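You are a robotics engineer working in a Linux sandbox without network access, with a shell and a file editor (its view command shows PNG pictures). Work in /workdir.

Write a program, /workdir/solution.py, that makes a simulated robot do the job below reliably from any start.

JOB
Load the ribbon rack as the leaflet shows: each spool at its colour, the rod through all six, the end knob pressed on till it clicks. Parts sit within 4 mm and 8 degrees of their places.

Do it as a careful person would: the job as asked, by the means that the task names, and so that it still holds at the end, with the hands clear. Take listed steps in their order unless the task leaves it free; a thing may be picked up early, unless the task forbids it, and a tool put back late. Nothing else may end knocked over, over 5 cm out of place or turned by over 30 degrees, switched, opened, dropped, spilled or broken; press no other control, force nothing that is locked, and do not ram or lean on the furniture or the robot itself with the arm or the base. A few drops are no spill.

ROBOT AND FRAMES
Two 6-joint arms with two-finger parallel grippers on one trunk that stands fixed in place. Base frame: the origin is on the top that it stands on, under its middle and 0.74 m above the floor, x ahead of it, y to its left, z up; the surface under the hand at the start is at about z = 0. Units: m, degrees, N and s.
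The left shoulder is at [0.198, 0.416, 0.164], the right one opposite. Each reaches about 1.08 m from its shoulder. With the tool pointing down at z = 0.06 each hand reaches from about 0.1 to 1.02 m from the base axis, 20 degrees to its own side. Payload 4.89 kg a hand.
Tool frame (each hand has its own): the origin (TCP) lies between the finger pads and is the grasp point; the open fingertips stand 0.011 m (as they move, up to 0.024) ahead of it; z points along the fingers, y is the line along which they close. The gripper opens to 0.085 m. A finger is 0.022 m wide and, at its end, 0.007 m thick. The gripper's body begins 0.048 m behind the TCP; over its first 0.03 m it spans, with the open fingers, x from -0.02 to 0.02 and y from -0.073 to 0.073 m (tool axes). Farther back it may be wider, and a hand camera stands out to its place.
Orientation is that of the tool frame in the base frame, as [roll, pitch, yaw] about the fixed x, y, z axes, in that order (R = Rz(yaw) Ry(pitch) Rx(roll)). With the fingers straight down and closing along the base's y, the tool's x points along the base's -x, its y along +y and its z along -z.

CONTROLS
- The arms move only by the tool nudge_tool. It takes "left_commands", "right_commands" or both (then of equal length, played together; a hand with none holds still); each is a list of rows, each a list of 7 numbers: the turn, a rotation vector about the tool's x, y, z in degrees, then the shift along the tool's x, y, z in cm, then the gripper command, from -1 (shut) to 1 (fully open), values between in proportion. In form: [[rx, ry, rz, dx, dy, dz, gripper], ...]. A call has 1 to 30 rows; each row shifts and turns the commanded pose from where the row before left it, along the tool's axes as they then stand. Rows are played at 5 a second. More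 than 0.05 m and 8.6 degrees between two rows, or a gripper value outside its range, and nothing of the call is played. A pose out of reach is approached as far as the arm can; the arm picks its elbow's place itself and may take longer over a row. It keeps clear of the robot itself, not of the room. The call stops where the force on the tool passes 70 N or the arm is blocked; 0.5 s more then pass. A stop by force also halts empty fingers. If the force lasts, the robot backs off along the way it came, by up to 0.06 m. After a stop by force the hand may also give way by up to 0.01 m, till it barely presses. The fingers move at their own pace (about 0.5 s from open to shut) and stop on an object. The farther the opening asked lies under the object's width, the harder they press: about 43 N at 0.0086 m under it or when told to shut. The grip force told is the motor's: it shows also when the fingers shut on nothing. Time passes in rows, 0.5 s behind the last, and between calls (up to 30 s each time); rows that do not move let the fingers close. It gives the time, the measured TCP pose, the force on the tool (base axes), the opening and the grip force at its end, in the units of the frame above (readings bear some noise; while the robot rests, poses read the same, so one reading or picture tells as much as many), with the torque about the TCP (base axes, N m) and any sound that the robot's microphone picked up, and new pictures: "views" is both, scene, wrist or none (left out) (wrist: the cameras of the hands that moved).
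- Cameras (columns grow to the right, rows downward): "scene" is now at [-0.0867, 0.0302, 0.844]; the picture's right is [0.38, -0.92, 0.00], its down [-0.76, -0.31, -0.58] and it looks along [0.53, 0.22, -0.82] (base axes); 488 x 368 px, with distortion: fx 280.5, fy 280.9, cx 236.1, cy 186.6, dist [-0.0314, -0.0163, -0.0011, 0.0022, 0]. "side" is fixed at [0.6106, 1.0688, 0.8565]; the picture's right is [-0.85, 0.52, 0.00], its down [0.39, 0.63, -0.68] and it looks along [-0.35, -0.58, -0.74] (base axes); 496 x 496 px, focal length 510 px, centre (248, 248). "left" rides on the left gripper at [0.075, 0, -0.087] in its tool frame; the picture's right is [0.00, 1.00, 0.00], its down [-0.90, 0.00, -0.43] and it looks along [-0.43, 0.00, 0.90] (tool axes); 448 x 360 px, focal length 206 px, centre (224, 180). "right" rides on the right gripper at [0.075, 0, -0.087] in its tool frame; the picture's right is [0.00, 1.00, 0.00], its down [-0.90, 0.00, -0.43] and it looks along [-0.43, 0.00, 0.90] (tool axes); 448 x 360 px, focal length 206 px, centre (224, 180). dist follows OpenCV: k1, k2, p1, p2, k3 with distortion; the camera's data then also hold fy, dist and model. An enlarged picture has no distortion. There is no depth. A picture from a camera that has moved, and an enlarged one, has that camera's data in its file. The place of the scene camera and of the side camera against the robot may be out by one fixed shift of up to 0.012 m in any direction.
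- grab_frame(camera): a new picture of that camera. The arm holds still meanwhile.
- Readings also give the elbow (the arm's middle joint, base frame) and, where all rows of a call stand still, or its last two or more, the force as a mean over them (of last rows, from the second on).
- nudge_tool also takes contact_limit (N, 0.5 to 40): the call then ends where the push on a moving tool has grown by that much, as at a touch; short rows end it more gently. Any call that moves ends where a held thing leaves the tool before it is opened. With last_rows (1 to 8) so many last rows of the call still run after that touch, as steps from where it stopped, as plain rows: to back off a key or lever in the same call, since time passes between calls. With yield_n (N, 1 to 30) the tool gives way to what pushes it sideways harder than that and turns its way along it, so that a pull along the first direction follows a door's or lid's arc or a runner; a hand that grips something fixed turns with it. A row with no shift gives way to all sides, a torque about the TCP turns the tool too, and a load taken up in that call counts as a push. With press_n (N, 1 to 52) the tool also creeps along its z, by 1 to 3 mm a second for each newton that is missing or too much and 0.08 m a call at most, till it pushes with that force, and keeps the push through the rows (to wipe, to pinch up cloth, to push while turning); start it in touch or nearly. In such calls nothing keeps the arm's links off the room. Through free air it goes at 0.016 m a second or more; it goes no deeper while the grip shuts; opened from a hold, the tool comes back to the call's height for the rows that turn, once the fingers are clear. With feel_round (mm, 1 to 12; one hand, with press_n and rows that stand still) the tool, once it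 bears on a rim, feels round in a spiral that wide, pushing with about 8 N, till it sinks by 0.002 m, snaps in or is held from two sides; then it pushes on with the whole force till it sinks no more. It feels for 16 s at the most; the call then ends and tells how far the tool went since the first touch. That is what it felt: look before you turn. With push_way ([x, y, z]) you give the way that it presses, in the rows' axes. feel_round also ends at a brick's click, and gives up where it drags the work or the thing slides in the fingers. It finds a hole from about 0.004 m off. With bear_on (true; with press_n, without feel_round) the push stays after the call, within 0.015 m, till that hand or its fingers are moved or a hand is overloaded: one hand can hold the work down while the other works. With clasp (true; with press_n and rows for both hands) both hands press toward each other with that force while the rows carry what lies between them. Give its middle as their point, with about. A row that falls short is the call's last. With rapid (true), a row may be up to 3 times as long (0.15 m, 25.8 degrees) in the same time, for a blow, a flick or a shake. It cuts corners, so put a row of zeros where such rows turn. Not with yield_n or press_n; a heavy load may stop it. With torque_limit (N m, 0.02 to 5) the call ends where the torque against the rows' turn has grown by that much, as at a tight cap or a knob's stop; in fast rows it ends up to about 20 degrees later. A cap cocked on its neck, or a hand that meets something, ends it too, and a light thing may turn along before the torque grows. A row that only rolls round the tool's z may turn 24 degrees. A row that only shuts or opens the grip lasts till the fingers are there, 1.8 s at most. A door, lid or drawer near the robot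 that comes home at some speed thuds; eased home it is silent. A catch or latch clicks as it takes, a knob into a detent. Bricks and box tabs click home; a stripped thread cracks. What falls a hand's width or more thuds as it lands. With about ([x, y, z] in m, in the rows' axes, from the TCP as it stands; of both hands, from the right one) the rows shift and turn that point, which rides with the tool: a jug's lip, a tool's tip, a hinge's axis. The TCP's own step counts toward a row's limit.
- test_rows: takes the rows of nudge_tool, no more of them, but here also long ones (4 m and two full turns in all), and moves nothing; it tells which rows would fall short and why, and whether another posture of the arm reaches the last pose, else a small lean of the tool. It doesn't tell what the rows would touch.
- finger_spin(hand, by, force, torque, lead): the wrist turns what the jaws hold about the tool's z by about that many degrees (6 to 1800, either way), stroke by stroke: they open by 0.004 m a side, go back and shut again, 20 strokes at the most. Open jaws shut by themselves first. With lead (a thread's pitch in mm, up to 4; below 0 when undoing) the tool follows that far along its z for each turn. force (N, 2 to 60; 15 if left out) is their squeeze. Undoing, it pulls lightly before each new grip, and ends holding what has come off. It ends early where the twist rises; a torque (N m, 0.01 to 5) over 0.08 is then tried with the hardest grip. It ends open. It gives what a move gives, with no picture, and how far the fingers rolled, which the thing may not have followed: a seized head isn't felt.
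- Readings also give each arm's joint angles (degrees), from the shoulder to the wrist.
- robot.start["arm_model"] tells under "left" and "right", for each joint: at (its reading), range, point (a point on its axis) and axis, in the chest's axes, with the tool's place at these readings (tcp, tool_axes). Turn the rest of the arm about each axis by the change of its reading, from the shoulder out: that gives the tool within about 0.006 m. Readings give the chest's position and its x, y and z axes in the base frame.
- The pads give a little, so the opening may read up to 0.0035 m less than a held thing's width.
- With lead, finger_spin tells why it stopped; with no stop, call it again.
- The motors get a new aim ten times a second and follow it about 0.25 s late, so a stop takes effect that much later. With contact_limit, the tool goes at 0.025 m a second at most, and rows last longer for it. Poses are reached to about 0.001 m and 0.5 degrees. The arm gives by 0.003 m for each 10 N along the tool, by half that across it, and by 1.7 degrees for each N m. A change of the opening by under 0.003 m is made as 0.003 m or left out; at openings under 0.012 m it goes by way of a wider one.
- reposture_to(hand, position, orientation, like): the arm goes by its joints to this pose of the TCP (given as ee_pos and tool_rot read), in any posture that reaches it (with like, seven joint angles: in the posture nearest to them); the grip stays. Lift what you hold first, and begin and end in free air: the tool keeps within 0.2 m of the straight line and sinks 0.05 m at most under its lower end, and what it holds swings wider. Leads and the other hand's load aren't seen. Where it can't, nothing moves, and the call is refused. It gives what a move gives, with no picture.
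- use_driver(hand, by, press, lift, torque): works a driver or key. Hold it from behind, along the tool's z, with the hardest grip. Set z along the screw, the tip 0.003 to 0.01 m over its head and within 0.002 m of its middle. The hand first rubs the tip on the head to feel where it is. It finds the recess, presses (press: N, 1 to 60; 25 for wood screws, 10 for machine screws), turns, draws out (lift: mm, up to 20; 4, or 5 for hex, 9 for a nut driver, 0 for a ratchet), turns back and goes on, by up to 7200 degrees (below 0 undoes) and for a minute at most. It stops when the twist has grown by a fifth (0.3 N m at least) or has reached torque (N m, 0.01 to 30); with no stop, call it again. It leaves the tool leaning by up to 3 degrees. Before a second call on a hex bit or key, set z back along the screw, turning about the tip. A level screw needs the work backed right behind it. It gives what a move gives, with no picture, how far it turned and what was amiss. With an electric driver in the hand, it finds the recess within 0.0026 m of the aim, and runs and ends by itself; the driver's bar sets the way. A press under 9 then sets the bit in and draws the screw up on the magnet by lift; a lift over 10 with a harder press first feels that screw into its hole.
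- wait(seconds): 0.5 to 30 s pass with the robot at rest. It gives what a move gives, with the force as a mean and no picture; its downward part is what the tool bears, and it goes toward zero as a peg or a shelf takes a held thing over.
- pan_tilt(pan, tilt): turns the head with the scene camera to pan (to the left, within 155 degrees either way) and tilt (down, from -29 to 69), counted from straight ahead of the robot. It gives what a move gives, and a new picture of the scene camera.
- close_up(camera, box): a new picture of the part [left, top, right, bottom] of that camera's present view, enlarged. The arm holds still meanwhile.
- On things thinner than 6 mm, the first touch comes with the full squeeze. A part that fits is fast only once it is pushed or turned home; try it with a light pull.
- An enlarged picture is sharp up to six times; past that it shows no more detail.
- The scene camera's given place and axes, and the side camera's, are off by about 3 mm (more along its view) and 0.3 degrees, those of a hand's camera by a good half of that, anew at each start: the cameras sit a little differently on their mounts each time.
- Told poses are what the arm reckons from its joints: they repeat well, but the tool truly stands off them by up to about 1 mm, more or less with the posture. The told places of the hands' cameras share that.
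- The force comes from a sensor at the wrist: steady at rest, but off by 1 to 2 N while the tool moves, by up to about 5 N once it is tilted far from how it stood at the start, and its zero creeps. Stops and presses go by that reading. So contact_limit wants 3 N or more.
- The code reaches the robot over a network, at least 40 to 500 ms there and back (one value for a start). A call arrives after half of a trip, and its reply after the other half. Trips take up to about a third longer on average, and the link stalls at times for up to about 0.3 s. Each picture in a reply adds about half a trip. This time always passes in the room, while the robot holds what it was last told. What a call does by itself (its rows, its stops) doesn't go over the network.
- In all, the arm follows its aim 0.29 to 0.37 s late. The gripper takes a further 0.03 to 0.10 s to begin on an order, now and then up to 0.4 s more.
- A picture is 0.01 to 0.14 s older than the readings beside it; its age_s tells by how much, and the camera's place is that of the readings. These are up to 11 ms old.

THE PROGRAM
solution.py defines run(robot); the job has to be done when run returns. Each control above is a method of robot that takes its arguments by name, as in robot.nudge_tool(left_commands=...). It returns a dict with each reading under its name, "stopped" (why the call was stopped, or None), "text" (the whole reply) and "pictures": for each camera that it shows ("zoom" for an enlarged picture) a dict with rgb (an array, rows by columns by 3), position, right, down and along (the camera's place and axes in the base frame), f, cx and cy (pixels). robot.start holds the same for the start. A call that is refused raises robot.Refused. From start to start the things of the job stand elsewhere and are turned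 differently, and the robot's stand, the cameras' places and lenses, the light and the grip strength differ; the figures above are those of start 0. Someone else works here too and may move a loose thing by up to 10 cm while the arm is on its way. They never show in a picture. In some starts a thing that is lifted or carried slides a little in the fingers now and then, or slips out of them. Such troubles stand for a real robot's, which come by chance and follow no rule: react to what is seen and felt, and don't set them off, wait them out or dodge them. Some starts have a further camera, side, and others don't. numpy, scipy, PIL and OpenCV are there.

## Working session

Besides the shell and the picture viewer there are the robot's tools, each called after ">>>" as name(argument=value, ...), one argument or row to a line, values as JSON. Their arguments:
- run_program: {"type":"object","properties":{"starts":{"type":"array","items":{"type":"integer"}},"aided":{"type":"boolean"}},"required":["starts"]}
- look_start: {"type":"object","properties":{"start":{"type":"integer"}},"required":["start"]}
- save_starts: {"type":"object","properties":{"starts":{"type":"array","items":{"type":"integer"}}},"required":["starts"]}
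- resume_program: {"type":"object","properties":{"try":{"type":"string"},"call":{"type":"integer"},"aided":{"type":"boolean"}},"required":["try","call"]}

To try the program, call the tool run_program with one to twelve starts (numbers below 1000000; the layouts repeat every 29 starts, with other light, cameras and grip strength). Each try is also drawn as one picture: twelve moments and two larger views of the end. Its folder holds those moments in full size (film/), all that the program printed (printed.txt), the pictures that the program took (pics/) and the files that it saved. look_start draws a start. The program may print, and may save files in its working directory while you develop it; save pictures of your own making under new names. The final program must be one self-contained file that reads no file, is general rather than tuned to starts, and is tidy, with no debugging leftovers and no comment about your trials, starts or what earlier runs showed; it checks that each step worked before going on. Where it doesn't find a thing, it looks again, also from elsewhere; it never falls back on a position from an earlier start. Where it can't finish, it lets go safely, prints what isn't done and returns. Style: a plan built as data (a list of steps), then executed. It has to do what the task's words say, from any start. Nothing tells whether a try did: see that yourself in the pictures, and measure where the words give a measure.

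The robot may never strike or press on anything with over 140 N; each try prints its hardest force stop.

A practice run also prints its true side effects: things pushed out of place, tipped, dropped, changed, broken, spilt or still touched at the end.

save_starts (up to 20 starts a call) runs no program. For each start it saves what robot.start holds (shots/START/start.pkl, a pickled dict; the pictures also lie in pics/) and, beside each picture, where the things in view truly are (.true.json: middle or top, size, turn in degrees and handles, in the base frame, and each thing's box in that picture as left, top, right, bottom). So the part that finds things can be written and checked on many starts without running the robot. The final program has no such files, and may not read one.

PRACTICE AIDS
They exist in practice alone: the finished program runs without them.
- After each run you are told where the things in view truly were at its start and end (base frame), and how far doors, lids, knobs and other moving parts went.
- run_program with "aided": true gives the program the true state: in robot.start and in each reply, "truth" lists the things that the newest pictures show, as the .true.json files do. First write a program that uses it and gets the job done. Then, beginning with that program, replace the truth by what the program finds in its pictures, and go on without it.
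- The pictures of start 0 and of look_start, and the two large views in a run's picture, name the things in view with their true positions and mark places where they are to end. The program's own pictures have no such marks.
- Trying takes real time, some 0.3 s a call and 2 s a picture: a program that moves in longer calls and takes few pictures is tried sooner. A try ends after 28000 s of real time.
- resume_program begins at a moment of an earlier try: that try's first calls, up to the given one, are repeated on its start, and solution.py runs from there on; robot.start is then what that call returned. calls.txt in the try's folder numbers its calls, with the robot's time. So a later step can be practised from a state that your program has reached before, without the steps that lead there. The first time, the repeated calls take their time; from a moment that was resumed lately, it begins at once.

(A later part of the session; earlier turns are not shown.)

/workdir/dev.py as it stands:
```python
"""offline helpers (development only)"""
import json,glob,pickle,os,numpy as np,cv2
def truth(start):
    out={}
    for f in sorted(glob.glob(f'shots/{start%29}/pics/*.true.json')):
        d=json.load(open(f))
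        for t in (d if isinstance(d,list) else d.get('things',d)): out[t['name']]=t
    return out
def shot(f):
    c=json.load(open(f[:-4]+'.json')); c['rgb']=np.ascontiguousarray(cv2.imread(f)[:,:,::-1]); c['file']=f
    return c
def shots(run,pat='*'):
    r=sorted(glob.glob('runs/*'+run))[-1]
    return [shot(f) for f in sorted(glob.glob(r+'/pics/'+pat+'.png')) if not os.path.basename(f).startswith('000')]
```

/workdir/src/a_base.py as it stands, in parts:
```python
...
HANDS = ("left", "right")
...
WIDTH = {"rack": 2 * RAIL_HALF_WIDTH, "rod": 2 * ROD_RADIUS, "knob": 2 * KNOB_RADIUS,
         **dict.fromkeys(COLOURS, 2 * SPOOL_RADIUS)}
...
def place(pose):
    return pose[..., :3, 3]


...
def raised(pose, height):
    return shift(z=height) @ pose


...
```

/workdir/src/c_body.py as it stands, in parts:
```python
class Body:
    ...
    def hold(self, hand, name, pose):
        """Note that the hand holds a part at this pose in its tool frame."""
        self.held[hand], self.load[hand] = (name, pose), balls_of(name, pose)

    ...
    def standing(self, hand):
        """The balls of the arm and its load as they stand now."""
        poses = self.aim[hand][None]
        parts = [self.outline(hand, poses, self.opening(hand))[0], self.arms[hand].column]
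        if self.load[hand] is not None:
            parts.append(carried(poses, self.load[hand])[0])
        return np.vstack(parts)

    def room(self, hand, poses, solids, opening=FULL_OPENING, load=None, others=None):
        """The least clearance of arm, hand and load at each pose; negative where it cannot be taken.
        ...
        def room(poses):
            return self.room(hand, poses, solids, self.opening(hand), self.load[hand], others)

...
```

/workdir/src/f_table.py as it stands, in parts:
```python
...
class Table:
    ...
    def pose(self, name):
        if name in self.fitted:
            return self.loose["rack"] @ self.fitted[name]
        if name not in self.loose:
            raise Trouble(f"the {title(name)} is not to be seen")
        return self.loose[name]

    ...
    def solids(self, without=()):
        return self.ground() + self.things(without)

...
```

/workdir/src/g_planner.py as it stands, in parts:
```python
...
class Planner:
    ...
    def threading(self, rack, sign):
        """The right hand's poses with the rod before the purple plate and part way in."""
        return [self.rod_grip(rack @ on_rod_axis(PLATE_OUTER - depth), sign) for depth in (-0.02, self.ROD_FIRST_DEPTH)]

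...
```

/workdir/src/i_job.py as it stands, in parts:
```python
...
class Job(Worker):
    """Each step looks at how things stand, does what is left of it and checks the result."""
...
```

>>> run_program(
  starts=[31,33,35,37,38,39,41,42,43,44],
  aided=true,
)

```text
start 31: the program ran to its end; ended at 627 s after 377 calls; force stops 0; side effects: none; picture: runs/014_start31/film.png
truly, at the start (base frame, m): ribbon rack middle [0.375, 0.44, 0.04], turned -86.0 degrees; red ribbon spool middle [0.254, 0.014, 0.022], turned 169.0 degrees; orange ribbon spool middle [0.38, 0.615, 0.022], turned -75.0 degrees; yellow ribbon spool middle [0.215, 0.13, 0.022], turned -79.0 degrees; green ribbon spool middle [0.244, 0.711, 0.022], turned -90.0 degrees; blue ribbon spool middle [0.392, 0.701, 0.022], turned -105.0 degrees; purple ribbon spool middle [0.217, 0.599, 0.022], turned 103.0 degrees; spool rod middle [0.452, 0.154, 0.03], turned 180.0 degrees; rod end knob middle [0.464, 0.654, 0.02], turned 41.0 degrees; rod rest middle [0.451, 0.156, 0.02], turned -90.0 degrees; storage label middle [0.267, 0.825, 0.075], turned -90.0 degrees; label feeder middle [0.293, 0.825, 0.038], turned -90.0 degrees; washing soda box middle [0.317, 0.965, 0.018], turned 3.0 degrees; liner box middle [0.317, 1.05, 0.02], turned -2.0 degrees; ribbon rack leaflet middle [0.627, 0.355, 0.142], turned -90.0 degrees; carton leaflet middle [0.516, 1.14, 0.133], turned -90.0 degrees
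truly, at the end (base frame, m): ribbon rack middle [0.375, 0.428, 0.04], turned -91.0 degrees; red ribbon spool middle [0.383, 0.507, 0.051], turned 179.0 degrees; orange ribbon spool middle [0.382, 0.475, 0.051], turned 179.0 degrees; yellow ribbon spool middle [0.382, 0.443, 0.051], turned -1.0 degrees; green ribbon spool middle [0.381, 0.412, 0.051], turned 179.0 degrees; blue ribbon spool middle [0.38, 0.38, 0.051], turned 179.0 degrees; purple ribbon spool middle [0.38, 0.348, 0.051], turned -1.0 degrees; spool rod middle [0.381, 0.424, 0.053], turned 179.0 degrees; rod end knob middle [0.384, 0.547, 0.053], turned -1.0 degrees; ribbon rack leaflet middle [0.627, 0.355, 0.142], turned -90.0 degrees; grey work board middle [0.468, 0.356, 0.005], turned -90.0 degrees; polishing cloth middle [0.285, -0.185, 0.019], its own corners [[0.326, -0.287, 0.002], [0.292, -0.167, 0.001], [0.291, -0.086, 0.001], [0.172, -0.256, 0.001]], 35% lying open; rod rest middle [0.452, 0.156, 0.02], turned -90.0 degrees
Could not press the knob on at the red end: the left hand was stopped on its way: stopped in row 6 (left hand): the arm was blocked; the commanded pose is now the measured one.
Could not press the knob on at the red end: the left hand was stopped on its way: stopped in row 6 (left hand): the arm was blocked; the commanded pose is now the measured one.
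The rack is loaded and the knob has clicked.

start 33: the program ran to its end; ended at 648 s after 334 calls; force stops 0; side effects: none; picture: runs/014_start33/film.png
truly, at the start (base frame, m): ribbon rack middle [0.347, 0.374, 0.04], turned -25.0 degrees; red ribbon spool middle [0.311, -0.047, 0.022], turned 4.0 degrees; orange ribbon spool middle [0.375, 0.552, 0.022], turned -4.0 degrees; yellow ribbon spool middle [0.218, 0.068, 0.022], turned 83.0 degrees; green ribbon spool middle [0.251, 0.704, 0.022], turned 150.0 degrees; blue ribbon spool middle [0.416, 0.693, 0.022], turned 150.0 degrees; purple ribbon spool middle [0.264, 0.557, 0.022], turned -113.0 degrees; spool rod middle [0.458, 0.138, 0.03], turned 180.0 degrees; rod end knob middle [0.47, 0.54, 0.02], turned -159.0 degrees; storage label middle [0.267, 0.825, 0.075], turned -90.0 degrees; label feeder middle [0.293, 0.825, 0.038], turned -90.0 degrees; rod rest middle [0.457, 0.14, 0.02], turned -90.0 degrees; washing soda box middle [0.317, 0.965, 0.018], turned 3.0 degrees; liner box middle [0.317, 1.05, 0.02], turned -2.0 degrees; ribbon rack leaflet middle [0.631, 0.34, 0.142], turned -90.0 degrees; polishing cloth middle [0.285, -0.185, 0.019], its own corners [[0.326, -0.287, 0.002], [0.292, -0.167, 0.001], [0.291, -0.086, 0.001], [0.172, -0.256, 0.001]], 35% lying open
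truly, at the end (base frame, m): ribbon rack middle [0.349, 0.318, 0.04], turned -102.0 degrees; red ribbon spool middle [0.372, 0.396, 0.051], turned -12.0 degrees; orange ribbon spool middle [0.365, 0.364, 0.051], turned -12.0 degrees; yellow ribbon spool middle [0.358, 0.332, 0.051], turned 168.0 degrees; green ribbon spool middle [0.352, 0.303, 0.051], turned 168.0 degrees; blue ribbon spool middle [0.345, 0.271, 0.051], turned 168.0 degrees; purple ribbon spool middle [0.338, 0.24, 0.051], turned 168.0 degrees; spool rod middle [0.354, 0.313, 0.053], turned 168.0 degrees; rod end knob middle [0.38, 0.433, 0.053], turned -12.0 degrees; ribbon rack leaflet middle [0.631, 0.34, 0.142], turned -90.0 degrees; grey work board middle [0.472, 0.34, 0.005], turned -90.0 degrees; polishing cloth middle [0.285, -0.185, 0.019], its own corners [[0.326, -0.287, 0.002], [0.292, -0.167, 0.001], [0.291, -0.086, 0.001], [0.172, -0.256, 0.001]], 35% lying open; rod rest middle [0.458, 0.14, 0.02], turned -89.0 degrees
The rack is loaded and the knob has clicked.

start 35: the program ran to its end; ended at 645 s after 368 calls; force stops 0; side effects: none; picture: runs/014_start35/film.png
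truly, at the start (base frame, m): ribbon rack middle [0.384, 0.343, 0.04], turned 12.0 degrees; red ribbon spool middle [0.263, -0.026, 0.022], turned -117.0 degrees; orange ribbon spool middle [0.377, 0.556, 0.022], turned -91.0 degrees; yellow ribbon spool middle [0.221, 0.188, 0.022], turned -27.0 degrees; green ribbon spool middle [0.268, 0.63, 0.022], turned -5.0 degrees; blue ribbon spool middle [0.414, 0.669, 0.022], turned 2.0 degrees; purple ribbon spool middle [0.256, 0.53, 0.022], turned -162.0 degrees; spool rod middle [0.446, 0.133, 0.03], turned 179.0 degrees; rod end knob middle [0.445, 0.456, 0.02], turned -55.0 degrees; grey work board middle [0.464, 0.335, 0.005], turned -91.0 degrees; ribbon rack leaflet middle [0.622, 0.332, 0.142], turned -91.0 degrees; rod rest middle [0.445, 0.135, 0.02], turned -91.0 degrees; polishing cloth middle [0.285, -0.185, 0.019], its own corners [[0.326, -0.287, 0.002], [0.292, -0.167, 0.001], [0.291, -0.086, 0.001], [0.172, -0.256, 0.001]], 35% lying open; storage label middle [0.267, 0.825, 0.075], turned -90.0 degrees; label feeder middle [0.293, 0.825, 0.038], turned -90.0 degrees
truly, at the end (base frame, m): ribbon rack middle [0.37, 0.375, 0.04], turned -90.0 degrees; red ribbon spool middle [0.376, 0.457, 0.051], turned 180.0 degrees; orange ribbon spool middle [0.376, 0.425, 0.051], turned 180.0 degrees; yellow ribbon spool middle [0.376, 0.39, 0.051], turned 0.0 degrees; green ribbon spool middle [0.376, 0.36, 0.051], turned 180.0 degrees; blue ribbon spool middle [0.375, 0.328, 0.051], turned 0.0 degrees; purple ribbon spool middle [0.375, 0.297, 0.051], turned 0.0 degrees; spool rod middle [0.376, 0.371, 0.053], turned 180.0 degrees; rod end knob middle [0.376, 0.494, 0.053], turned 180.0 degrees; ribbon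 rack leaflet middle [0.622, 0.332, 0.142], turned -91.0 degrees; grey work board middle [0.464, 0.335, 0.005], turned -91.0 degrees; polishing cloth middle [0.285, -0.185, 0.019], its own corners [[0.326, -0.287, 0.002], [0.292, -0.167, 0.001], [0.291, -0.086, 0.001], [0.172, -0.256, 0.001]], 35% lying open; rod rest middle [0.445, 0.135, 0.02], turned -91.0 degrees
Could not start the rod in the purple end: the right hand finds no free way.
The rack is loaded and the knob has clicked.

start 37: the program ran to its end; ended at 604 s after 337 calls; force stops 0; side effects: none; picture: runs/014_start37/film.png
truly, at the start (base frame, m): ribbon rack middle [0.353, 0.394, 0.04], turned 170.0 degrees; red ribbon spool middle [0.196, 0.074, 0.019], turned -41.0 degrees; orange ribbon spool middle [0.382, 0.56, 0.022], turned -90.0 degrees; yellow ribbon spool middle [0.29, 0.097, 0.022], turned -111.0 degrees; green ribbon spool middle [0.292, 0.706, 0.022], turned -111.0 degrees; blue ribbon spool middle [0.435, 0.718, 0.022], turned 9.0 degrees; purple ribbon spool middle [0.269, 0.531, 0.022], turned 150.0 degrees; spool rod middle [0.458, 0.138, 0.03], turned 180.0 degrees; rod end knob middle [0.466, 0.521, 0.02], turned 41.0 degrees; storage label middle [0.267, 0.825, 0.075], turned -90.0 degrees; rod rest middle [0.457, 0.14, 0.02], turned -90.0 degrees; label feeder middle [0.293, 0.825, 0.038], turned -90.0 degrees; washing soda box middle [0.317, 0.965, 0.018], turned 3.0 degrees; liner box middle [0.317, 1.05, 0.02], turned -2.0 degrees; ribbon rack leaflet middle [0.631, 0.34, 0.142], turned -90.0 degrees; grey work board middle [0.472, 0.34, 0.005], turned -90.0 degrees
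truly, at the end (base frame, m): ribbon rack middle [0.378, 0.372, 0.04], turned -90.0 degrees; red ribbon spool middle [0.384, 0.453, 0.051], turned 0.0 degrees; orange ribbon spool middle [0.384, 0.421, 0.051], turned -180.0 degrees; yellow ribbon spool middle [0.384, 0.389, 0.051], turned 0.0 degrees; green ribbon spool middle [0.384, 0.357, 0.051], turned -180.0 degrees; blue ribbon spool middle [0.384, 0.324, 0.051], turned 0.0 degrees; purple ribbon spool middle [0.384, 0.293, 0.051], turned 0.0 degrees; spool rod middle [0.384, 0.368, 0.053], turned -180.0 degrees; rod end knob middle [0.383, 0.49, 0.053], turned -180.0 degrees; ribbon rack leaflet middle [0.631, 0.34, 0.142], turned -90.0 degrees; polishing cloth middle [0.285, -0.185, 0.019], its own corners [[0.326, -0.287, 0.002], [0.292, -0.167, 0.001], [0.291, -0.086, 0.001], [0.172, -0.256, 0.001]], 35% lying open; grey work board middle [0.472, 0.34, 0.005], turned -90.0 degrees; rod rest middle [0.457, 0.14, 0.02], turned -90.0 degrees
Could not press the knob on at the red end: the left hand fell short of its aim.
The rack is loaded and the knob has clicked.

start 38: the program ran to its end; ended at 660 s after 337 calls; force stops 0; side effects: none; picture: runs/014_start38/film.png
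truly, at the start (base frame, m): ribbon rack middle [0.317, 0.326, 0.04], turned -81.0 degrees; red ribbon spool middle [0.202, 0.049, 0.022], turned -116.0 degrees; orange ribbon spool middle [0.367, 0.534, 0.022], turned -89.0 degrees; yellow ribbon spool middle [0.281, 0.103, 0.022], turned -89.0 degrees; green ribbon spool middle [0.199, 0.632, 0.022], turned 116.0 degrees; blue ribbon spool middle [0.38, 0.607, 0.022], turned -95.0 degrees; purple ribbon spool middle [0.211, 0.438, 0.022], turned -2.0 degrees; spool rod middle [0.447, 0.112, 0.03], turned -179.0 degrees; rod end knob middle [0.453, 0.577, 0.02], turned 95.0 degrees; storage label middle [0.267, 0.825, 0.075], turned -90.0 degrees; label feeder middle [0.293, 0.825, 0.038], turned -90.0 degrees; washing soda box middle [0.317, 0.965, 0.018], turned 3.0 degrees; rod rest middle [0.446, 0.115, 0.02], turned -89.0 degrees; liner box middle [0.317, 1.05, 0.02], turned -2.0 degrees; polishing cloth middle [0.285, -0.185, 0.019], its own corners [[0.326, -0.287, 0.002], [0.292, -0.167, 0.001], [0.291, -0.086, 0.001], [0.172, -0.256, 0.001]], 35% lying open; carton leaflet middle [0.516, 1.14, 0.133], turned -90.0 degrees
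truly, at the end (base frame, m): ribbon rack middle [0.348, 0.32, 0.04], turned -102.0 degrees; red ribbon spool middle [0.37, 0.399, 0.051], turned -12.0 degrees; orange ribbon spool middle [0.363, 0.367, 0.051], turned 169.0 degrees; yellow ribbon spool middle [0.357, 0.335, 0.051], turned -12.0 degrees; green ribbon spool middle [0.35, 0.305, 0.051], turned -11.0 degrees; blue ribbon spool middle [0.344, 0.272, 0.051], turned 168.0 degrees; purple ribbon spool middle [0.337, 0.24, 0.051], turned 169.0 degrees; spool rod middle [0.353, 0.315, 0.053], turned 169.0 degrees; rod end knob middle [0.377, 0.435, 0.053], turned 169.0 degrees; ribbon rack leaflet middle [0.617, 0.316, 0.142], turned -89.0 degrees; grey work board middle [0.459, 0.315, 0.005], turned -89.0 degrees; rod rest middle [0.446, 0.115, 0.02], turned -89.0 degrees; polishing cloth middle [0.285, -0.185, 0.019], its own corners [[0.326, -0.287, 0.002], [0.292, -0.167, 0.001], [0.291, -0.086, 0.001], [0.172, -0.256, 0.001]], 35% lying open
The rack is loaded and the knob has clicked.

start 39: the program ran to its end; ended at 615 s after 322 calls; force stops 0; side effects: none; picture: runs/014_start39/film.png
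truly, at the start (base frame, m): ribbon rack middle [0.31, 0.396, 0.04], turned -9.0 degrees; red ribbon spool middle [0.252, -0.005, 0.022], turned -126.0 degrees; orange ribbon spool middle [0.332, 0.556, 0.022], turned -75.0 degrees; yellow ribbon spool middle [0.205, 0.209, 0.022], turned -59.0 degrees; green ribbon spool middle [0.263, 0.671, 0.022], turned 83.0 degrees; blue ribbon spool middle [0.419, 0.643, 0.022], turned -159.0 degrees; purple ribbon spool middle [0.236, 0.561, 0.022], turned -48.0 degrees; spool rod middle [0.438, 0.122, 0.03], turned -180.0 degrees; rod end knob middle [0.437, 0.523, 0.02], turned -142.0 degrees; carton leaflet middle [0.516, 1.14, 0.133], turned -90.0 degrees; rod rest middle [0.437, 0.124, 0.02], turned -90.0 degrees; liner box middle [0.317, 1.05, 0.02], turned -2.0 degrees; washing soda box middle [0.317, 0.965, 0.018], turned 3.0 degrees; storage label middle [0.267, 0.825, 0.075], turned -90.0 degrees; label feeder middle [0.293, 0.825, 0.038], turned -90.0 degrees; polishing cloth middle [0.285, -0.185, 0.019], its own corners [[0.326, -0.287, 0.002], [0.292, -0.167, 0.001], [0.291, -0.086, 0.001], [0.172, -0.256, 0.001]], 35% lying open
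truly, at the end (base frame, m): ribbon rack middle [0.356, 0.372, 0.04], turned -90.0 degrees; red ribbon spool middle [0.362, 0.453, 0.051], turned 0.0 degrees; orange ribbon spool middle [0.362, 0.421, 0.051], turned 0.0 degrees; yellow ribbon spool middle [0.362, 0.388, 0.051], turned 0.0 degrees; green ribbon spool middle [0.362, 0.358, 0.051], turned 0.0 degrees; blue ribbon spool middle [0.362, 0.326, 0.051], turned -180.0 degrees; purple ribbon spool middle [0.362, 0.293, 0.051], turned -180.0 degrees; spool rod middle [0.362, 0.368, 0.053], turned -180.0 degrees; rod end knob middle [0.362, 0.491, 0.053], turned 0.0 degrees; ribbon rack leaflet middle [0.611, 0.324, 0.142], turned -90.0 degrees; grey work board middle [0.452, 0.324, 0.005], turned -90.0 degrees; polishing cloth middle [0.285, -0.185, 0.019], its own corners [[0.326, -0.287, 0.002], [0.292, -0.167, 0.001], [0.291, -0.086, 0.001], [0.172, -0.256, 0.001]], 35% lying open; rod rest middle [0.437, 0.124, 0.02], turned -90.0 degrees
The rack is loaded and the knob has clicked.

start 41: the program ran to its end; ended at 591 s after 306 calls; force stops 0; side effects: none; picture: runs/014_start41/film.png
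truly, at the start (base frame, m): ribbon rack middle [0.346, 0.36, 0.04], turned -90.0 degrees; red ribbon spool middle [0.313, -0.033, 0.022], turned -104.0 degrees; orange ribbon spool middle [0.39, 0.612, 0.022], turned -176.0 degrees; yellow ribbon spool middle [0.247, 0.1, 0.022], turned -155.0 degrees; green ribbon spool middle [0.3, 0.702, 0.022], turned -175.0 degrees; blue ribbon spool middle [0.398, 0.729, 0.022], turned -87.0 degrees; purple ribbon spool middle [0.278, 0.604, 0.022], turned -116.0 degrees; spool rod middle [0.458, 0.138, 0.03], turned 180.0 degrees; rod end knob middle [0.481, 0.529, 0.02], turned 43.0 degrees; storage label middle [0.267, 0.825, 0.075], turned -90.0 degrees; label feeder middle [0.293, 0.825, 0.038], turned -90.0 degrees; rod rest middle [0.457, 0.14, 0.02], turned -90.0 degrees; washing soda box middle [0.317, 0.965, 0.018], turned 3.0 degrees; liner box middle [0.317, 1.05, 0.02], turned -2.0 degrees; ribbon rack leaflet middle [0.631, 0.34, 0.142], turned -90.0 degrees; grey work board middle [0.472, 0.34, 0.005], turned -90.0 degrees
truly, at the end (base frame, m): ribbon rack middle [0.346, 0.363, 0.04], turned -90.0 degrees; red ribbon spool middle [0.351, 0.444, 0.051], turned -180.0 degrees; orange ribbon spool middle [0.351, 0.412, 0.051], turned 180.0 degrees; yellow ribbon spool middle [0.351, 0.38, 0.051], turned 0.0 degrees; green ribbon spool middle [0.351, 0.348, 0.051], turned 0.0 degrees; blue ribbon spool middle [0.351, 0.314, 0.051], turned 180.0 degrees; purple ribbon spool middle [0.351, 0.282, 0.051], turned 180.0 degrees; spool rod middle [0.351, 0.359, 0.053], turned 180.0 degrees; rod end knob middle [0.351, 0.482, 0.053], turned 180.0 degrees; ribbon rack leaflet middle [0.631, 0.34, 0.142], turned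 -90.0 degrees; grey work board middle [0.472, 0.34, 0.005], turned -90.0 degrees; polishing cloth middle [0.285, -0.185, 0.019], its own corners [[0.326, -0.287, 0.002], [0.292, -0.167, 0.001], [0.291, -0.086, 0.001], [0.172, -0.256, 0.001]], 35% lying open; rod rest middle [0.457, 0.14, 0.02], turned -90.0 degrees
The rack is loaded and the knob has clicked.

start 42: the program ran to its end; ended at 694 s after 350 calls; force stops 0; side effects: none; picture: runs/014_start42/film.png
truly, at the start (base frame, m): ribbon rack middle [0.388, 0.419, 0.04], turned 29.0 degrees; red ribbon spool middle [0.307, -0.006, 0.022], turned -146.0 degrees; orange ribbon spool middle [0.382, 0.56, 0.022], turned -90.0 degrees; yellow ribbon spool middle [0.321, 0.083, 0.022], turned -115.0 degrees; green ribbon spool middle [0.204, 0.638, 0.02], turned -123.0 degrees; blue ribbon spool middle [0.385, 0.692, 0.022], turned 71.0 degrees; purple ribbon spool middle [0.292, 0.56, 0.022], turned -90.0 degrees; spool rod middle [0.458, 0.138, 0.03], turned 180.0 degrees; rod end knob middle [0.491, 0.571, 0.02], turned 90.0 degrees; storage label middle [0.267, 0.825, 0.075], turned -90.0 degrees; rod rest middle [0.457, 0.14, 0.02], turned -90.0 degrees; label feeder middle [0.293, 0.825, 0.038], turned -90.0 degrees; washing soda box middle [0.317, 0.965, 0.018], turned 3.0 degrees; liner box middle [0.317, 1.05, 0.02], turned -2.0 degrees; polishing cloth middle [0.285, -0.185, 0.019], its own corners [[0.326, -0.287, 0.002], [0.292, -0.167, 0.001], [0.291, -0.086, 0.001], [0.172, -0.256, 0.001]], 35% lying open; ribbon rack leaflet middle [0.631, 0.34, 0.142], turned -90.0 degrees
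truly, at the end (base frame, m): ribbon rack middle [0.369, 0.374, 0.04], turned -91.0 degrees; red ribbon spool middle [0.375, 0.455, 0.051], turned -1.0 degrees; orange ribbon spool middle [0.375, 0.423, 0.051], turned -1.0 degrees; yellow ribbon spool middle [0.375, 0.391, 0.051], turned -1.0 degrees; green ribbon spool middle [0.374, 0.359, 0.051], turned 179.0 degrees; blue ribbon spool middle [0.374, 0.327, 0.051], turned -1.0 degrees; purple ribbon spool middle [0.373, 0.295, 0.051], turned 179.0 degrees; spool rod middle [0.374, 0.37, 0.053], turned 179.0 degrees; rod end knob middle [0.376, 0.492, 0.053], turned 179.0 degrees; ribbon rack leaflet middle [0.631, 0.34, 0.142], turned -90.0 degrees; grey work board middle [0.472, 0.34, 0.005], turned -90.0 degrees; polishing cloth middle [0.285, -0.185, 0.019], its own corners [[0.326, -0.287, 0.002], [0.292, -0.167, 0.001], [0.291, -0.086, 0.001], [0.172, -0.256, 0.001]], 35% lying open; rod rest middle [0.457, 0.14, 0.02], turned -90.0 degrees
Could not put the red spool at its dot: the left fingers shut to 0 mm, not to 56 mm.
The rack is loaded and the knob has clicked.

start 43: the program ran to its end; ended at 698 s after 347 calls; force stops 0; side effects: none; picture: runs/014_start43/film.png
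truly, at the start (base frame, m): ribbon rack middle [0.35, 0.373, 0.04], turned 160.0 degrees; red ribbon spool middle [0.227, 0.028, 0.022], turned -4.0 degrees; orange ribbon spool middle [0.388, 0.509, 0.022], turned 72.0 degrees; yellow ribbon spool middle [0.313, 0.078, 0.022], turned 116.0 degrees; green ribbon spool middle [0.22, 0.653, 0.022], turned -55.0 degrees; blue ribbon spool middle [0.403, 0.699, 0.022], turned -122.0 degrees; purple ribbon spool middle [0.285, 0.56, 0.022], turned 167.0 degrees; spool rod middle [0.45, 0.109, 0.03], turned -180.0 degrees; rod end knob middle [0.449, 0.58, 0.02], turned -105.0 degrees; rod rest middle [0.45, 0.111, 0.02], turned -90.0 degrees; storage label middle [0.267, 0.825, 0.075], turned -90.0 degrees; ribbon rack leaflet middle [0.622, 0.312, 0.142], turned -90.0 degrees; label feeder middle [0.293, 0.825, 0.038], turned -90.0 degrees; grey work board middle [0.464, 0.311, 0.005], turned -90.0 degrees; washing soda box middle [0.317, 0.965, 0.018], turned 3.0 degrees; liner box middle [0.317, 1.05, 0.02], turned -2.0 degrees
truly, at the end (base frame, m): ribbon rack middle [0.356, 0.298, 0.04], turned -102.0 degrees; red ribbon spool middle [0.379, 0.376, 0.051], turned -12.0 degrees; orange ribbon spool middle [0.372, 0.345, 0.051], turned -12.0 degrees; yellow ribbon spool middle [0.365, 0.313, 0.051], turned 168.0 degrees; green ribbon spool middle [0.358, 0.282, 0.051], turned 168.0 degrees; blue ribbon spool middle [0.352, 0.251, 0.051], turned 168.0 degrees; purple ribbon spool middle [0.345, 0.22, 0.051], turned -12.0 degrees; spool rod middle [0.361, 0.293, 0.053], turned 168.0 degrees; rod end knob middle [0.386, 0.413, 0.053], turned -12.0 degrees; ribbon rack leaflet middle [0.622, 0.312, 0.142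], turned -90.0 degrees; grey work board middle [0.464, 0.311, 0.005], turned -90.0 degrees; rod rest middle [0.45, 0.111, 0.02], turned -90.0 degrees; polishing cloth middle [0.285, -0.185, 0.019], its own corners [[0.326, -0.287, 0.002], [0.292, -0.167, 0.001], [0.291, -0.086, 0.001], [0.172, -0.256, 0.001]], 35% lying open
Could not put the orange spool at its dot: the left hand touched something on its way in.
The rack is loaded and the knob has clicked.

start 44: the program ran to its end; ended at 670 s after 331 calls; force stops 0; side effects: none; picture: runs/014_start44/film.png
truly, at the start (base frame, m): ribbon rack middle [0.363, 0.376, 0.04], turned 149.0 degrees; red ribbon spool middle [0.239, -0.014, 0.022], turned 124.0 degrees; orange ribbon spool middle [0.385, 0.528, 0.022], turned 157.0 degrees; yellow ribbon spool middle [0.195, 0.183, 0.019], turned 105.0 degrees; green ribbon spool middle [0.26, 0.646, 0.022], turned -95.0 degrees; blue ribbon spool middle [0.426, 0.717, 0.022], turned 92.0 degrees; purple ribbon spool middle [0.284, 0.561, 0.022], turned -90.0 degrees; spool rod middle [0.453, 0.139, 0.03], turned -180.0 degrees; rod end knob middle [0.447, 0.523, 0.02], turned 175.0 degrees; storage label middle [0.267, 0.825, 0.075], turned -90.0 degrees; label feeder middle [0.293, 0.825, 0.038], turned -90.0 degrees; rod rest middle [0.452, 0.142, 0.02], turned -90.0 degrees; washing soda box middle [0.317, 0.965, 0.018], turned 3.0 degrees; liner box middle [0.317, 1.05, 0.02], turned -2.0 degrees; carton leaflet middle [0.516, 1.14, 0.133], turned -90.0 degrees; polishing cloth middle [0.285, -0.185, 0.019], its own corners [[0.326, -0.287, 0.002], [0.292, -0.167, 0.001], [0.291, -0.086, 0.001], [0.172, -0.256, 0.001]], 35%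 lying open
truly, at the end (base frame, m): ribbon rack middle [0.341, 0.336, 0.04], turned -102.0 degrees; red ribbon spool middle [0.364, 0.414, 0.051], turned 168.0 degrees; orange ribbon spool middle [0.357, 0.383, 0.051], turned -12.0 degrees; yellow ribbon spool middle [0.351, 0.352, 0.051], turned 168.0 degrees; green ribbon spool middle [0.344, 0.32, 0.051], turned 168.0 degrees; blue ribbon spool middle [0.338, 0.289, 0.051], turned -12.0 degrees; purple ribbon spool middle [0.331, 0.255, 0.051], turned 168.0 degrees; spool rod middle [0.347, 0.331, 0.053], turned 168.0 degrees; rod end knob middle [0.371, 0.451, 0.053], turned -12.0 degrees; ribbon rack leaflet middle [0.625, 0.343, 0.142], turned -90.0 degrees; grey work board middle [0.466, 0.342, 0.005], turned -90.0 degrees; polishing cloth middle [0.285, -0.185, 0.019], its own corners [[0.326, -0.287, 0.002], [0.292, -0.167, 0.001], [0.291, -0.086, 0.001], [0.172, -0.256, 0.001]], 35% lying open; rod rest middle [0.452, 0.142, 0.02], turned -90.0 degrees
The rack is loaded and the knob has clicked.
```

```bash
cd /workdir; for s in 31 37 42 43; do echo "------ $s"; grep -B9 -A2 -m1 TROUBLE runs/014_start$s/log.txt | cut -c1-210; done; echo; grep -B4 -A8 -m1 TROUBLE runs/014_start35/log.txt | cut -c1-200; grep -h heard runs/014*/log.txt | sed -E 's/.*deg F (\[[^]]*\]) w ([0-9.]+) right.*/\1 \2/' | cut -c1-200
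```

```text
------ 31
    fit [382.4, 541.1, 53.2] z[0.021, 1.0, 0.0] yaw -91.2 moved [0.0, -0.2, -0.1] found [0.8]
    fit [382.4, 541.0, 53.2] z[0.021, 1.0, 0.0] yaw -91.2 moved [0.2, 9.8, -0.1] found [0.81]
    fit [382.3, 526.9, 53.3] z[0.021, 1.0, 0.0] yaw -91.2 moved [0.3, 5.6, -0.0] found [0.21]
== press the knob on at the red end (call 287, cpu 15)
  #288 t=480.0   left x1 at [381.2, 545.1, 150.6] miss [-0.4, -0.5, 0.7] 0.29deg F [0.3, 0.3, 0.6] w 46.4  
  #289 t=483.6   left x14 at [477.2, 657.0, 120.9] miss [0.6, -0.8, 0.5] 0.13deg F [1.9, 1.6, 0.9] w 46.4  
  #290 t=None close_up {'camera': 'left', 'box': [178, 213, 268, 285]}   
    locate knob: [462.8, 654.1, 20.8] z[-0.146, -0.031, -0.989] yaw 178.3 ERR [-1.2, 0.1, 0.8] true yaw 41.0 tilt 0
  #291 t=485.8  {'cl': 5.0} left x6 at [477.6, 657.1, 96.4] miss [-0.6, -0.3, 2.4] 0.50deg F [1.7, 2.3, 1.2] w 46.4 STOP stopped in row 6 (left hand): the arm was blocked; the commanded pose is now the measured
!! TROUBLE the left hand was stopped on its way: stopped in row 6 (left hand): the arm was blocked; the commanded pose is now the measured one
== let go (call 291, cpu 15)
  #292 t=487.4 wait {'seconds': 1.0}   
------ 37
  #312 t=559.6  {'cl': 5.0} left x1 at [383.6, 523.5, 67.8] miss [-1.6, 4.3, -0.1] 0.39deg F [-1.4, 0.4, -2.4] w 21.6  
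  #313 t=562.4  {'cl': 4.0} left x10 at [383.3, 505.4, 68.5] miss [-2.0, 4.2, 0.6] 0.29deg F [-1.6, 0.3, -2.1] w 21.6  
  #314 t=563.4   left x1 at [383.3, 505.4, 68.7] miss [-2.0, 5.4, 0.8] 0.48deg F [-1.0, 4.3, -2.9] w 21.6 right x1 at [383.3, 231.7, 65.6] miss [-0.4, -1.3, 1.1] 0.24deg F [0.4, -4.5, 0.7] w 0.0  
  #315 t=564.3   left x1 at [383.7, 505.3, 69.0] miss [-1.6, 6.5, 1.1] 0.58deg F [-1.7, 6.7, -3.1] w 21.6 right x1 at [383.4, 231.7, 65.5] miss [-0.3, -2.1, 1.0] 0.20deg F [-0.2, -5.6, 1.1] w 0.0  
  #316 t=565.3   left x1 at [383.8, 505.2, 68.8] miss [-1.5, 7.6, 0.9] 0.58deg F [-1.0, 7.5, -1.7] w 22.0 right x1 at [383.6, 232.0, 65.8] miss [-0.1, -2.6, 1.3] 0.13deg F [0.5, -7.6, 1.5] w 0.0  
  #317 t=566.3   left x1 at [383.8, 504.2, 69.6] miss [-1.5, 7.8, 1.7] 0.68deg F [-1.2, 11.3, -1.8] w 22.0 right x1 at [383.8, 232.2, 65.6] miss [0.1, -3.2, 1.1] 0.11deg F [-1.1, -10.1, 2.5] w 0.0  ['heard: sna
  #318 t=567.4   left x2 at [383.3, 505.1, 68.0] miss [-2.0, 3.9, 0.1] 0.18deg F [-0.7, -1.0, -1.9] w 22.0 right x2 at [383.8, 232.1, 65.5] miss [0.1, -0.1, 1.0] 0.30deg F [0.6, -0.6, 0.1] w 0.0  
  #319 t=568.6   left x1 at [383.3, 505.2, 68.0] miss [-2.0, 4.0, 0.1] 0.18deg F [-0.9, 0.0, -2.3] w 46.8  
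  #320 t=570.2   left x4 at [381.8, 539.7, 69.2] miss [-1.8, 4.7, 1.1] 0.18deg F [-1.5, -0.6, -2.3] w 46.8 right x4 at [383.1, 220.8, 65.4] miss [-0.6, 0.1, 0.9] 0.33deg F [0.4, 0.2, -0.3] w 0.0  
!! TROUBLE the left hand fell short of its aim
== let go (call 320, cpu 15)
  #321 t=571.8 wait {'seconds': 1.0}   
------ 42
== put the red spool at its dot (call 54, cpu 7)
  #55 t=126.5   left x19 at [310.9, -1.9, 119.0] miss [-1.3, -0.1, -0.3] 0.34deg F [-1.4, -0.9, 0.3] w 76.8  
  #56 t=None close_up {'camera': 'left', 'box': [159, 186, 295, 296]}   
    locate red: [308.0, -5.0, 23.3] z[-0.002, 0.003, -1.0] yaw 0.0 ERR [1.0, 1.0, 1.3] true yaw -146.0 tilt 0
  #57 t=129.0  {'cl': 5.0} left x5 at [310.6, -0.3, 95.3] miss [-1.6, 0.1, -0.3] 0.37deg F [-1.4, -1.7, 0.8] w 76.8  
  #58 t=132.3  {'cl': 5.0} left x12 at [311.0, -0.1, 35.6] miss [-1.2, 0.3, -0.0] 0.37deg F [-1.2, -1.7, 0.6] w 76.8  
  #59 t=133.5  {'cl': 5.0} left x1 at [312.8, 0.3, 35.6] miss [-0.2, 0.9, -0.1] 0.37deg F [-1.4, -1.7, 0.5] w 76.8  
  #60 t=134.6  {'cl': 5.0} left x1 at [311.9, -0.7, 35.5] miss [-0.7, 0.4, -0.2] 0.37deg F [-1.4, -1.5, 0.5] w 76.8  
  #61 t=136.4   left x1 at [311.9, -0.7, 35.5] miss [-0.7, 0.4, -0.2] 0.37deg F [-1.3, -1.5, 0.7] w 0.0  
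!! TROUBLE the left fingers shut to 0 mm, not to 56 mm
== let go (call 61, cpu 8)
  #62 t=138.2 wait {'seconds': 1.0}   
------ 43
  #81 t=182.1   left x4 at [377.5, 372.1, 88.9] miss [-0.3, -0.2, 0.0] 0.00deg F [-0.1, 0.1, -0.5] w 68.3  
  #82 t=183.7   left x3 at [377.4, 372.1, 139.5] miss [-0.4, -0.2, 0.6] 0.00deg F [-0.5, -0.3, -0.1] w 68.3  
== put the orange spool at its dot (call 82, cpu 8)
  #83 t=185.7   left x1 at [377.5, 372.1, 139.3] miss [-0.3, -0.2, 0.4] 0.10deg F [-0.4, -0.4, 0.1] w 76.3  
  #84 t=188.6   left x10 at [391.8, 511.7, 119.7] miss [-0.9, -0.1, 0.1] 0.32deg F [-0.1, 0.0, 0.8] w 76.3  
  #85 t=None close_up {'camera': 'left', 'box': [160, 189, 285, 289]}   
    locate orange: [387.0, 509.4, 23.0] z[0.003, 0.002, -1.0] yaw -0.0 ERR [-1.0, 0.4, 1.0] true yaw 72.0 tilt 0
  #86 t=191.0  {'cl': 5.0} left x5 at [392.4, 511.7, 95.3] miss [-0.3, -0.3, -0.1] 0.18deg F [-0.1, 0.0, 0.7] w 76.3  
  #87 t=194.0  {'cl': 5.0} left x12 at [392.6, 512.0, 52.6] miss [-0.1, 0.0, 17.2] 0.20deg F [0.5, 1.2, 3.0] w 76.3 STOP touch 
!! TROUBLE the left hand touched something on its way in
== let go (call 87, cpu 9)
  #88 t=195.7 wait {'seconds': 1.0}   

  #255 t=449.4  {'cl': 5.0} right x1 at [444.6, 80.4, 47.1] miss [1.1, 1.5, 0.9] 0.36deg F [-0.3, -0.3, 0.1] w 30.4  
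  #256 t=450.6   right x1 at [444.6, 80.4, 47.2] miss [1.1, 1.5, 1.0] 0.36deg F [-0.3, -0.3, 0.1] w 9.2  
  #257 t=451.7   right x2 at [444.4, 80.2, 77.0] miss [0.9, 1.3, 0.8] 0.36deg F [-0.5, -0.1, -0.4] w 9.2  
  #258 t=456.6   left x10 at [370.7, 286.4, 557.2] miss [-0.5, 0.4, -0.2] 0.30deg F [0.3, 0.5, -1.2] w 68.3  
!! TROUBLE the right hand finds no free way
== let go (call 258, cpu 19)
  #259 t=460.4 wait {'seconds': 1.0}   
  #260 t=461.3  {'cl': 15.0} left x1 at [370.7, 286.4, 557.2] miss [-0.5, 0.4, -0.2] 0.26deg F [0.0, 0.2, -1.3] w 68.3  
  #261 t=465.0  {'cl': 15.0} right x15 at [444.6, 80.5, 147.0] miss [1.1, 1.6, 0.8] 0.36deg F [-0.6, -1.1, -0.5] w 9.2  
  #262 t=467.3   left x3 at [394.1, 372.3, 557.1] miss [-1.2, 1.2, -0.3] 0.44deg F [0.2, 0.5, -1.2] w 68.3  
!! TROUBLE the right hand finds no free way
  #263 t=473.3  {'cl': 4.0} right x30 at [444.9, 80.8, 47.0] miss [1.4, 1.9, 47.0] 0.36deg F [-0.4, -0.3, 1.4] w 9.2 STOP touch 
  #264 t=474.4   right x1 at [444.9, 80.8, 47.0] miss [0.0, 0.0, 0.0] 0.00deg F [-0.3, -0.7, 0.4] w 29.9  
[0.6, 8.3, 0.4] 21.9
[2.3, 16.4, 1.1] 22.0
[-1.6, 21.8, -2.3] 21.6
[-1.2, 11.3, -1.8] 22.0
[2.3, 16.5, -3.2] 21.6
[-0.6, 19.2, 0.1] 21.5
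[0.6, 14.1, -1.1] 21.6
[-0.4, 13.5, 1.5] 21.6
[3.2, 17.7, 0.3] 21.6
[2.8, 11.6, -0.4] 21.6
```

```bash
cd /workdir && cat > st.py <<'EOF'
"""load a saved state offline: from st import *; job = load('014_start35', 258)"""
import glob, pickle, numpy as np
src = "".join(open(f).read() for f in sorted(glob.glob('/workdir/src/*.py')))
exec(compile(src, "solution_src", "exec"), globals())
from dev import shot, shots, truth
np.set_printoptions(precision=4, suppress=True, linewidth=160)
def load(run, call):
    st = pickle.load(open(f'/workdir/runs/{run}/state_{call:03d}.pkl', 'rb'))
    class Fake: pass
    fake = Fake(); fake.start = dict(st["start"], pictures={h: dict(p, rgb=np.zeros((360, 448, 3))) for h, p in st["pics"].items()})
    job = Job(fake); b = job.body
    b.asked, b.aim = st["asked"], st["aim"]
    b.reading = dict(b.reading)
    for h in HANDS:
        b.reading[h + "_ee_pos"] = place(b.aim[h]); b.reading[h + "_tool_rot"] = Rotation.from_matrix(b.aim[h][:3, :3]).as_euler("xyz", degrees=True)
        b.reading[h + "_grip_width"] = WIDTH[st["held"][h][0]] if st["held"][h] else b.asked[h]
        if st["held"][h]: b.hold(h, *st["held"][h])
    job.table.__dict__.update(st["table"]); job.eyes.mount = st["mount"]; job.taken_at = st["taken_at"]; job.way_out = st["way_out"]
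    return job
EOF
python3 - <<'EOF'
from st import *
job = load('014_start35', 258); b = job.body
print(b.held["right"], b.aim["right"], job.table.loose["rest"], sep="\n")
rack = job.table.pose("rack")
for sign in (1,-1):
    before, inside = job.planner.threading(rack, sign)
    print(sign, b.room("right", [b.aim["right"], raised(before, .03), before], job.table.solids(), 0.0095, b.load["right"], b.standing("left")))
EOF
grep -A12 "== start the rod" runs/014_start35/log.txt | head -14 | cut -c1-200; sed -n '/#30[3-9] /,/#313/p' runs/014_start37/log.txt | cut -c1-200
```

```text
('rod', array([[ 0.0052, -0.0004, -1.    , -0.1766],
       [ 0.0035,  1.    , -0.0004, -0.0001],
       [ 1.    , -0.0035,  0.0052,  0.0182],
       [ 0.    ,  0.    ,  0.    ,  1.    ]]))
[[-0.0178 -0.9998  0.      0.4435]
 [-0.9998  0.0178  0.      0.0789]
 [ 0.      0.     -1.      0.0762]
 [ 0.      0.      0.      1.    ]]
[[ 0.9998  0.0181  0.      0.4461]
 [-0.0181  0.9998  0.      0.1328]
 [ 0.     -0.      1.      0.009 ]
 [ 0.      0.      0.      1.    ]]
1 [-0.0006 -0.0032 -0.0332]
-1 [-0.0006  0.0203  0.0161]
== start the rod in the purple end (call 246, cpu 14)
  #247 t=437.6   right x13 at [420.1, 144.5, 179.0] miss [1.3, 2.1, 1.0] 0.44deg F [-0.2, -0.5, 1.1] w 85.2  
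  #248 t=None close_up {'camera': 'right', 'box': [110, 16, 360, 217]}   
    locate rod: [447.9, 257.0, 29.9] z[0.018, 1.0, 0.0] yaw 89.0 ERR [-0.4, -0.4, -0.1] true yaw 179.0 tilt 90
  #249 t=439.1   right x1 at [419.3, 143.9, 179.3] miss [0.5, 1.5, 1.3] 0.34deg F [-0.3, -0.1, 0.4] w 30.4  
  #250 t=441.7   right x9 at [446.1, 82.6, 132.0] miss [1.4, 1.5, 0.6] 0.45deg F [-0.9, -0.4, 0.3] w 30.4  
  #251 t=443.6  {'cl': 5.0} right x6 at [446.0, 82.4, 107.2] miss [1.3, 1.3, 0.8] 0.36deg F [-0.6, -1.2, 0.6] w 30.4  
  #252 t=446.7  {'cl': 5.0} right x12 at [445.9, 82.5, 47.3] miss [1.2, 1.4, 0.9] 0.36deg F [-0.8, -0.8, 0.3] w 30.4  
  #253 t=447.6  {'cl': 5.0} right x1 at [445.0, 81.9, 46.1] miss [1.1, 1.8, 0.3] 0.36deg F [-0.2, 0.3, 0.7] w 30.4  
  #254 t=448.5  {'cl': 5.0} right x1 at [445.0, 81.9, 46.1] miss [1.3, 2.4, 0.1] 0.36deg F [-0.3, 0.2, 0.5] w 30.4  
  #255 t=449.4  {'cl': 5.0} right x1 at [444.6, 80.4, 47.1] miss [1.1, 1.5, 0.9] 0.36deg F [-0.3, -0.3, 0.1] w 30.4  
  #256 t=450.6   right x1 at [444.6, 80.4, 47.2] miss [1.1, 1.5, 1.0] 0.36deg F [-0.3, -0.3, 0.1] w 9.2  
  #257 t=451.7   right x2 at [444.4, 80.2, 77.0] miss [0.9, 1.3, 0.8] 0.36deg F [-0.5, -0.1, -0.4] w 9.2  
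--
  #303 t=544.4  {'cl': 5.0} right x6 at [382.9, 231.4, 65.5] miss [-0.8, -0.8, 1.0] 0.33deg F [0.4, -0.4, -0.1] w 0.0  
  #304 t=548.9   left x18 at [365.2, 417.8, 169.1] miss [-1.7, 3.7, 0.3] 0.25deg F [-0.4, 0.0, 0.0] w 21.6  
  #305 t=None close_up {'camera': 'left', 'box': [162, 81, 276, 172]}   
    fit [383.2, 371.9, 9.0] z[0.0, 0.0, 1.0] yaw -89.9 moved [-0.4, -0.9, 0.0] found [1.0, 1.0, 1.0, 1.0]
  #306 t=553.2   left x17 at [381.4, 538.8, 97.5] miss [-1.5, 3.6, 0.2] 0.15deg F [-1.4, -0.2, -2.4] w 21.6  
  #307 t=None close_up {'camera': 'left', 'box': [174, 177, 273, 256]}   
    fit [380.7, 522.8, 83.6] z[0.003, -0.998, 0.058] yaw 179.8 moved [-0.7, -0.7, 0.1] found [0.83]
  #308 t=555.4  {'cl': 5.0} left x6 at [381.8, 538.6, 68.5] miss [-1.8, 3.6, 0.4] 0.29deg F [-0.7, -0.1, -1.8] w 21.6  
  #309 t=556.8  {'cl': 5.0} left x3 at [382.1, 526.6, 68.0] miss [-1.5, 3.6, -0.1] 0.38deg F [-1.5, 0.0, -2.4] w 21.6  
  #310 t=557.7  {'cl': 5.0} left x1 at [382.9, 524.0, 69.0] miss [-1.8, 3.6, 0.8] 0.39deg F [-1.6, -0.1, -2.0] w 21.6  
  #311 t=558.7  {'cl': 5.0} left x1 at [383.6, 523.5, 67.8] miss [-1.6, 3.9, 0.2] 0.39deg F [-1.1, 0.1, -2.6] w 21.6  
  #312 t=559.6  {'cl': 5.0} left x1 at [383.6, 523.5, 67.8] miss [-1.6, 4.3, -0.1] 0.39deg F [-1.4, 0.4, -2.4] w 21.6  
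  #313 t=562.4  {'cl': 4.0} left x10 at [383.3, 505.4, 68.5] miss [-2.0, 4.2, 0.6] 0.29deg F [-1.6, 0.3, -2.1] w 21.6  
```

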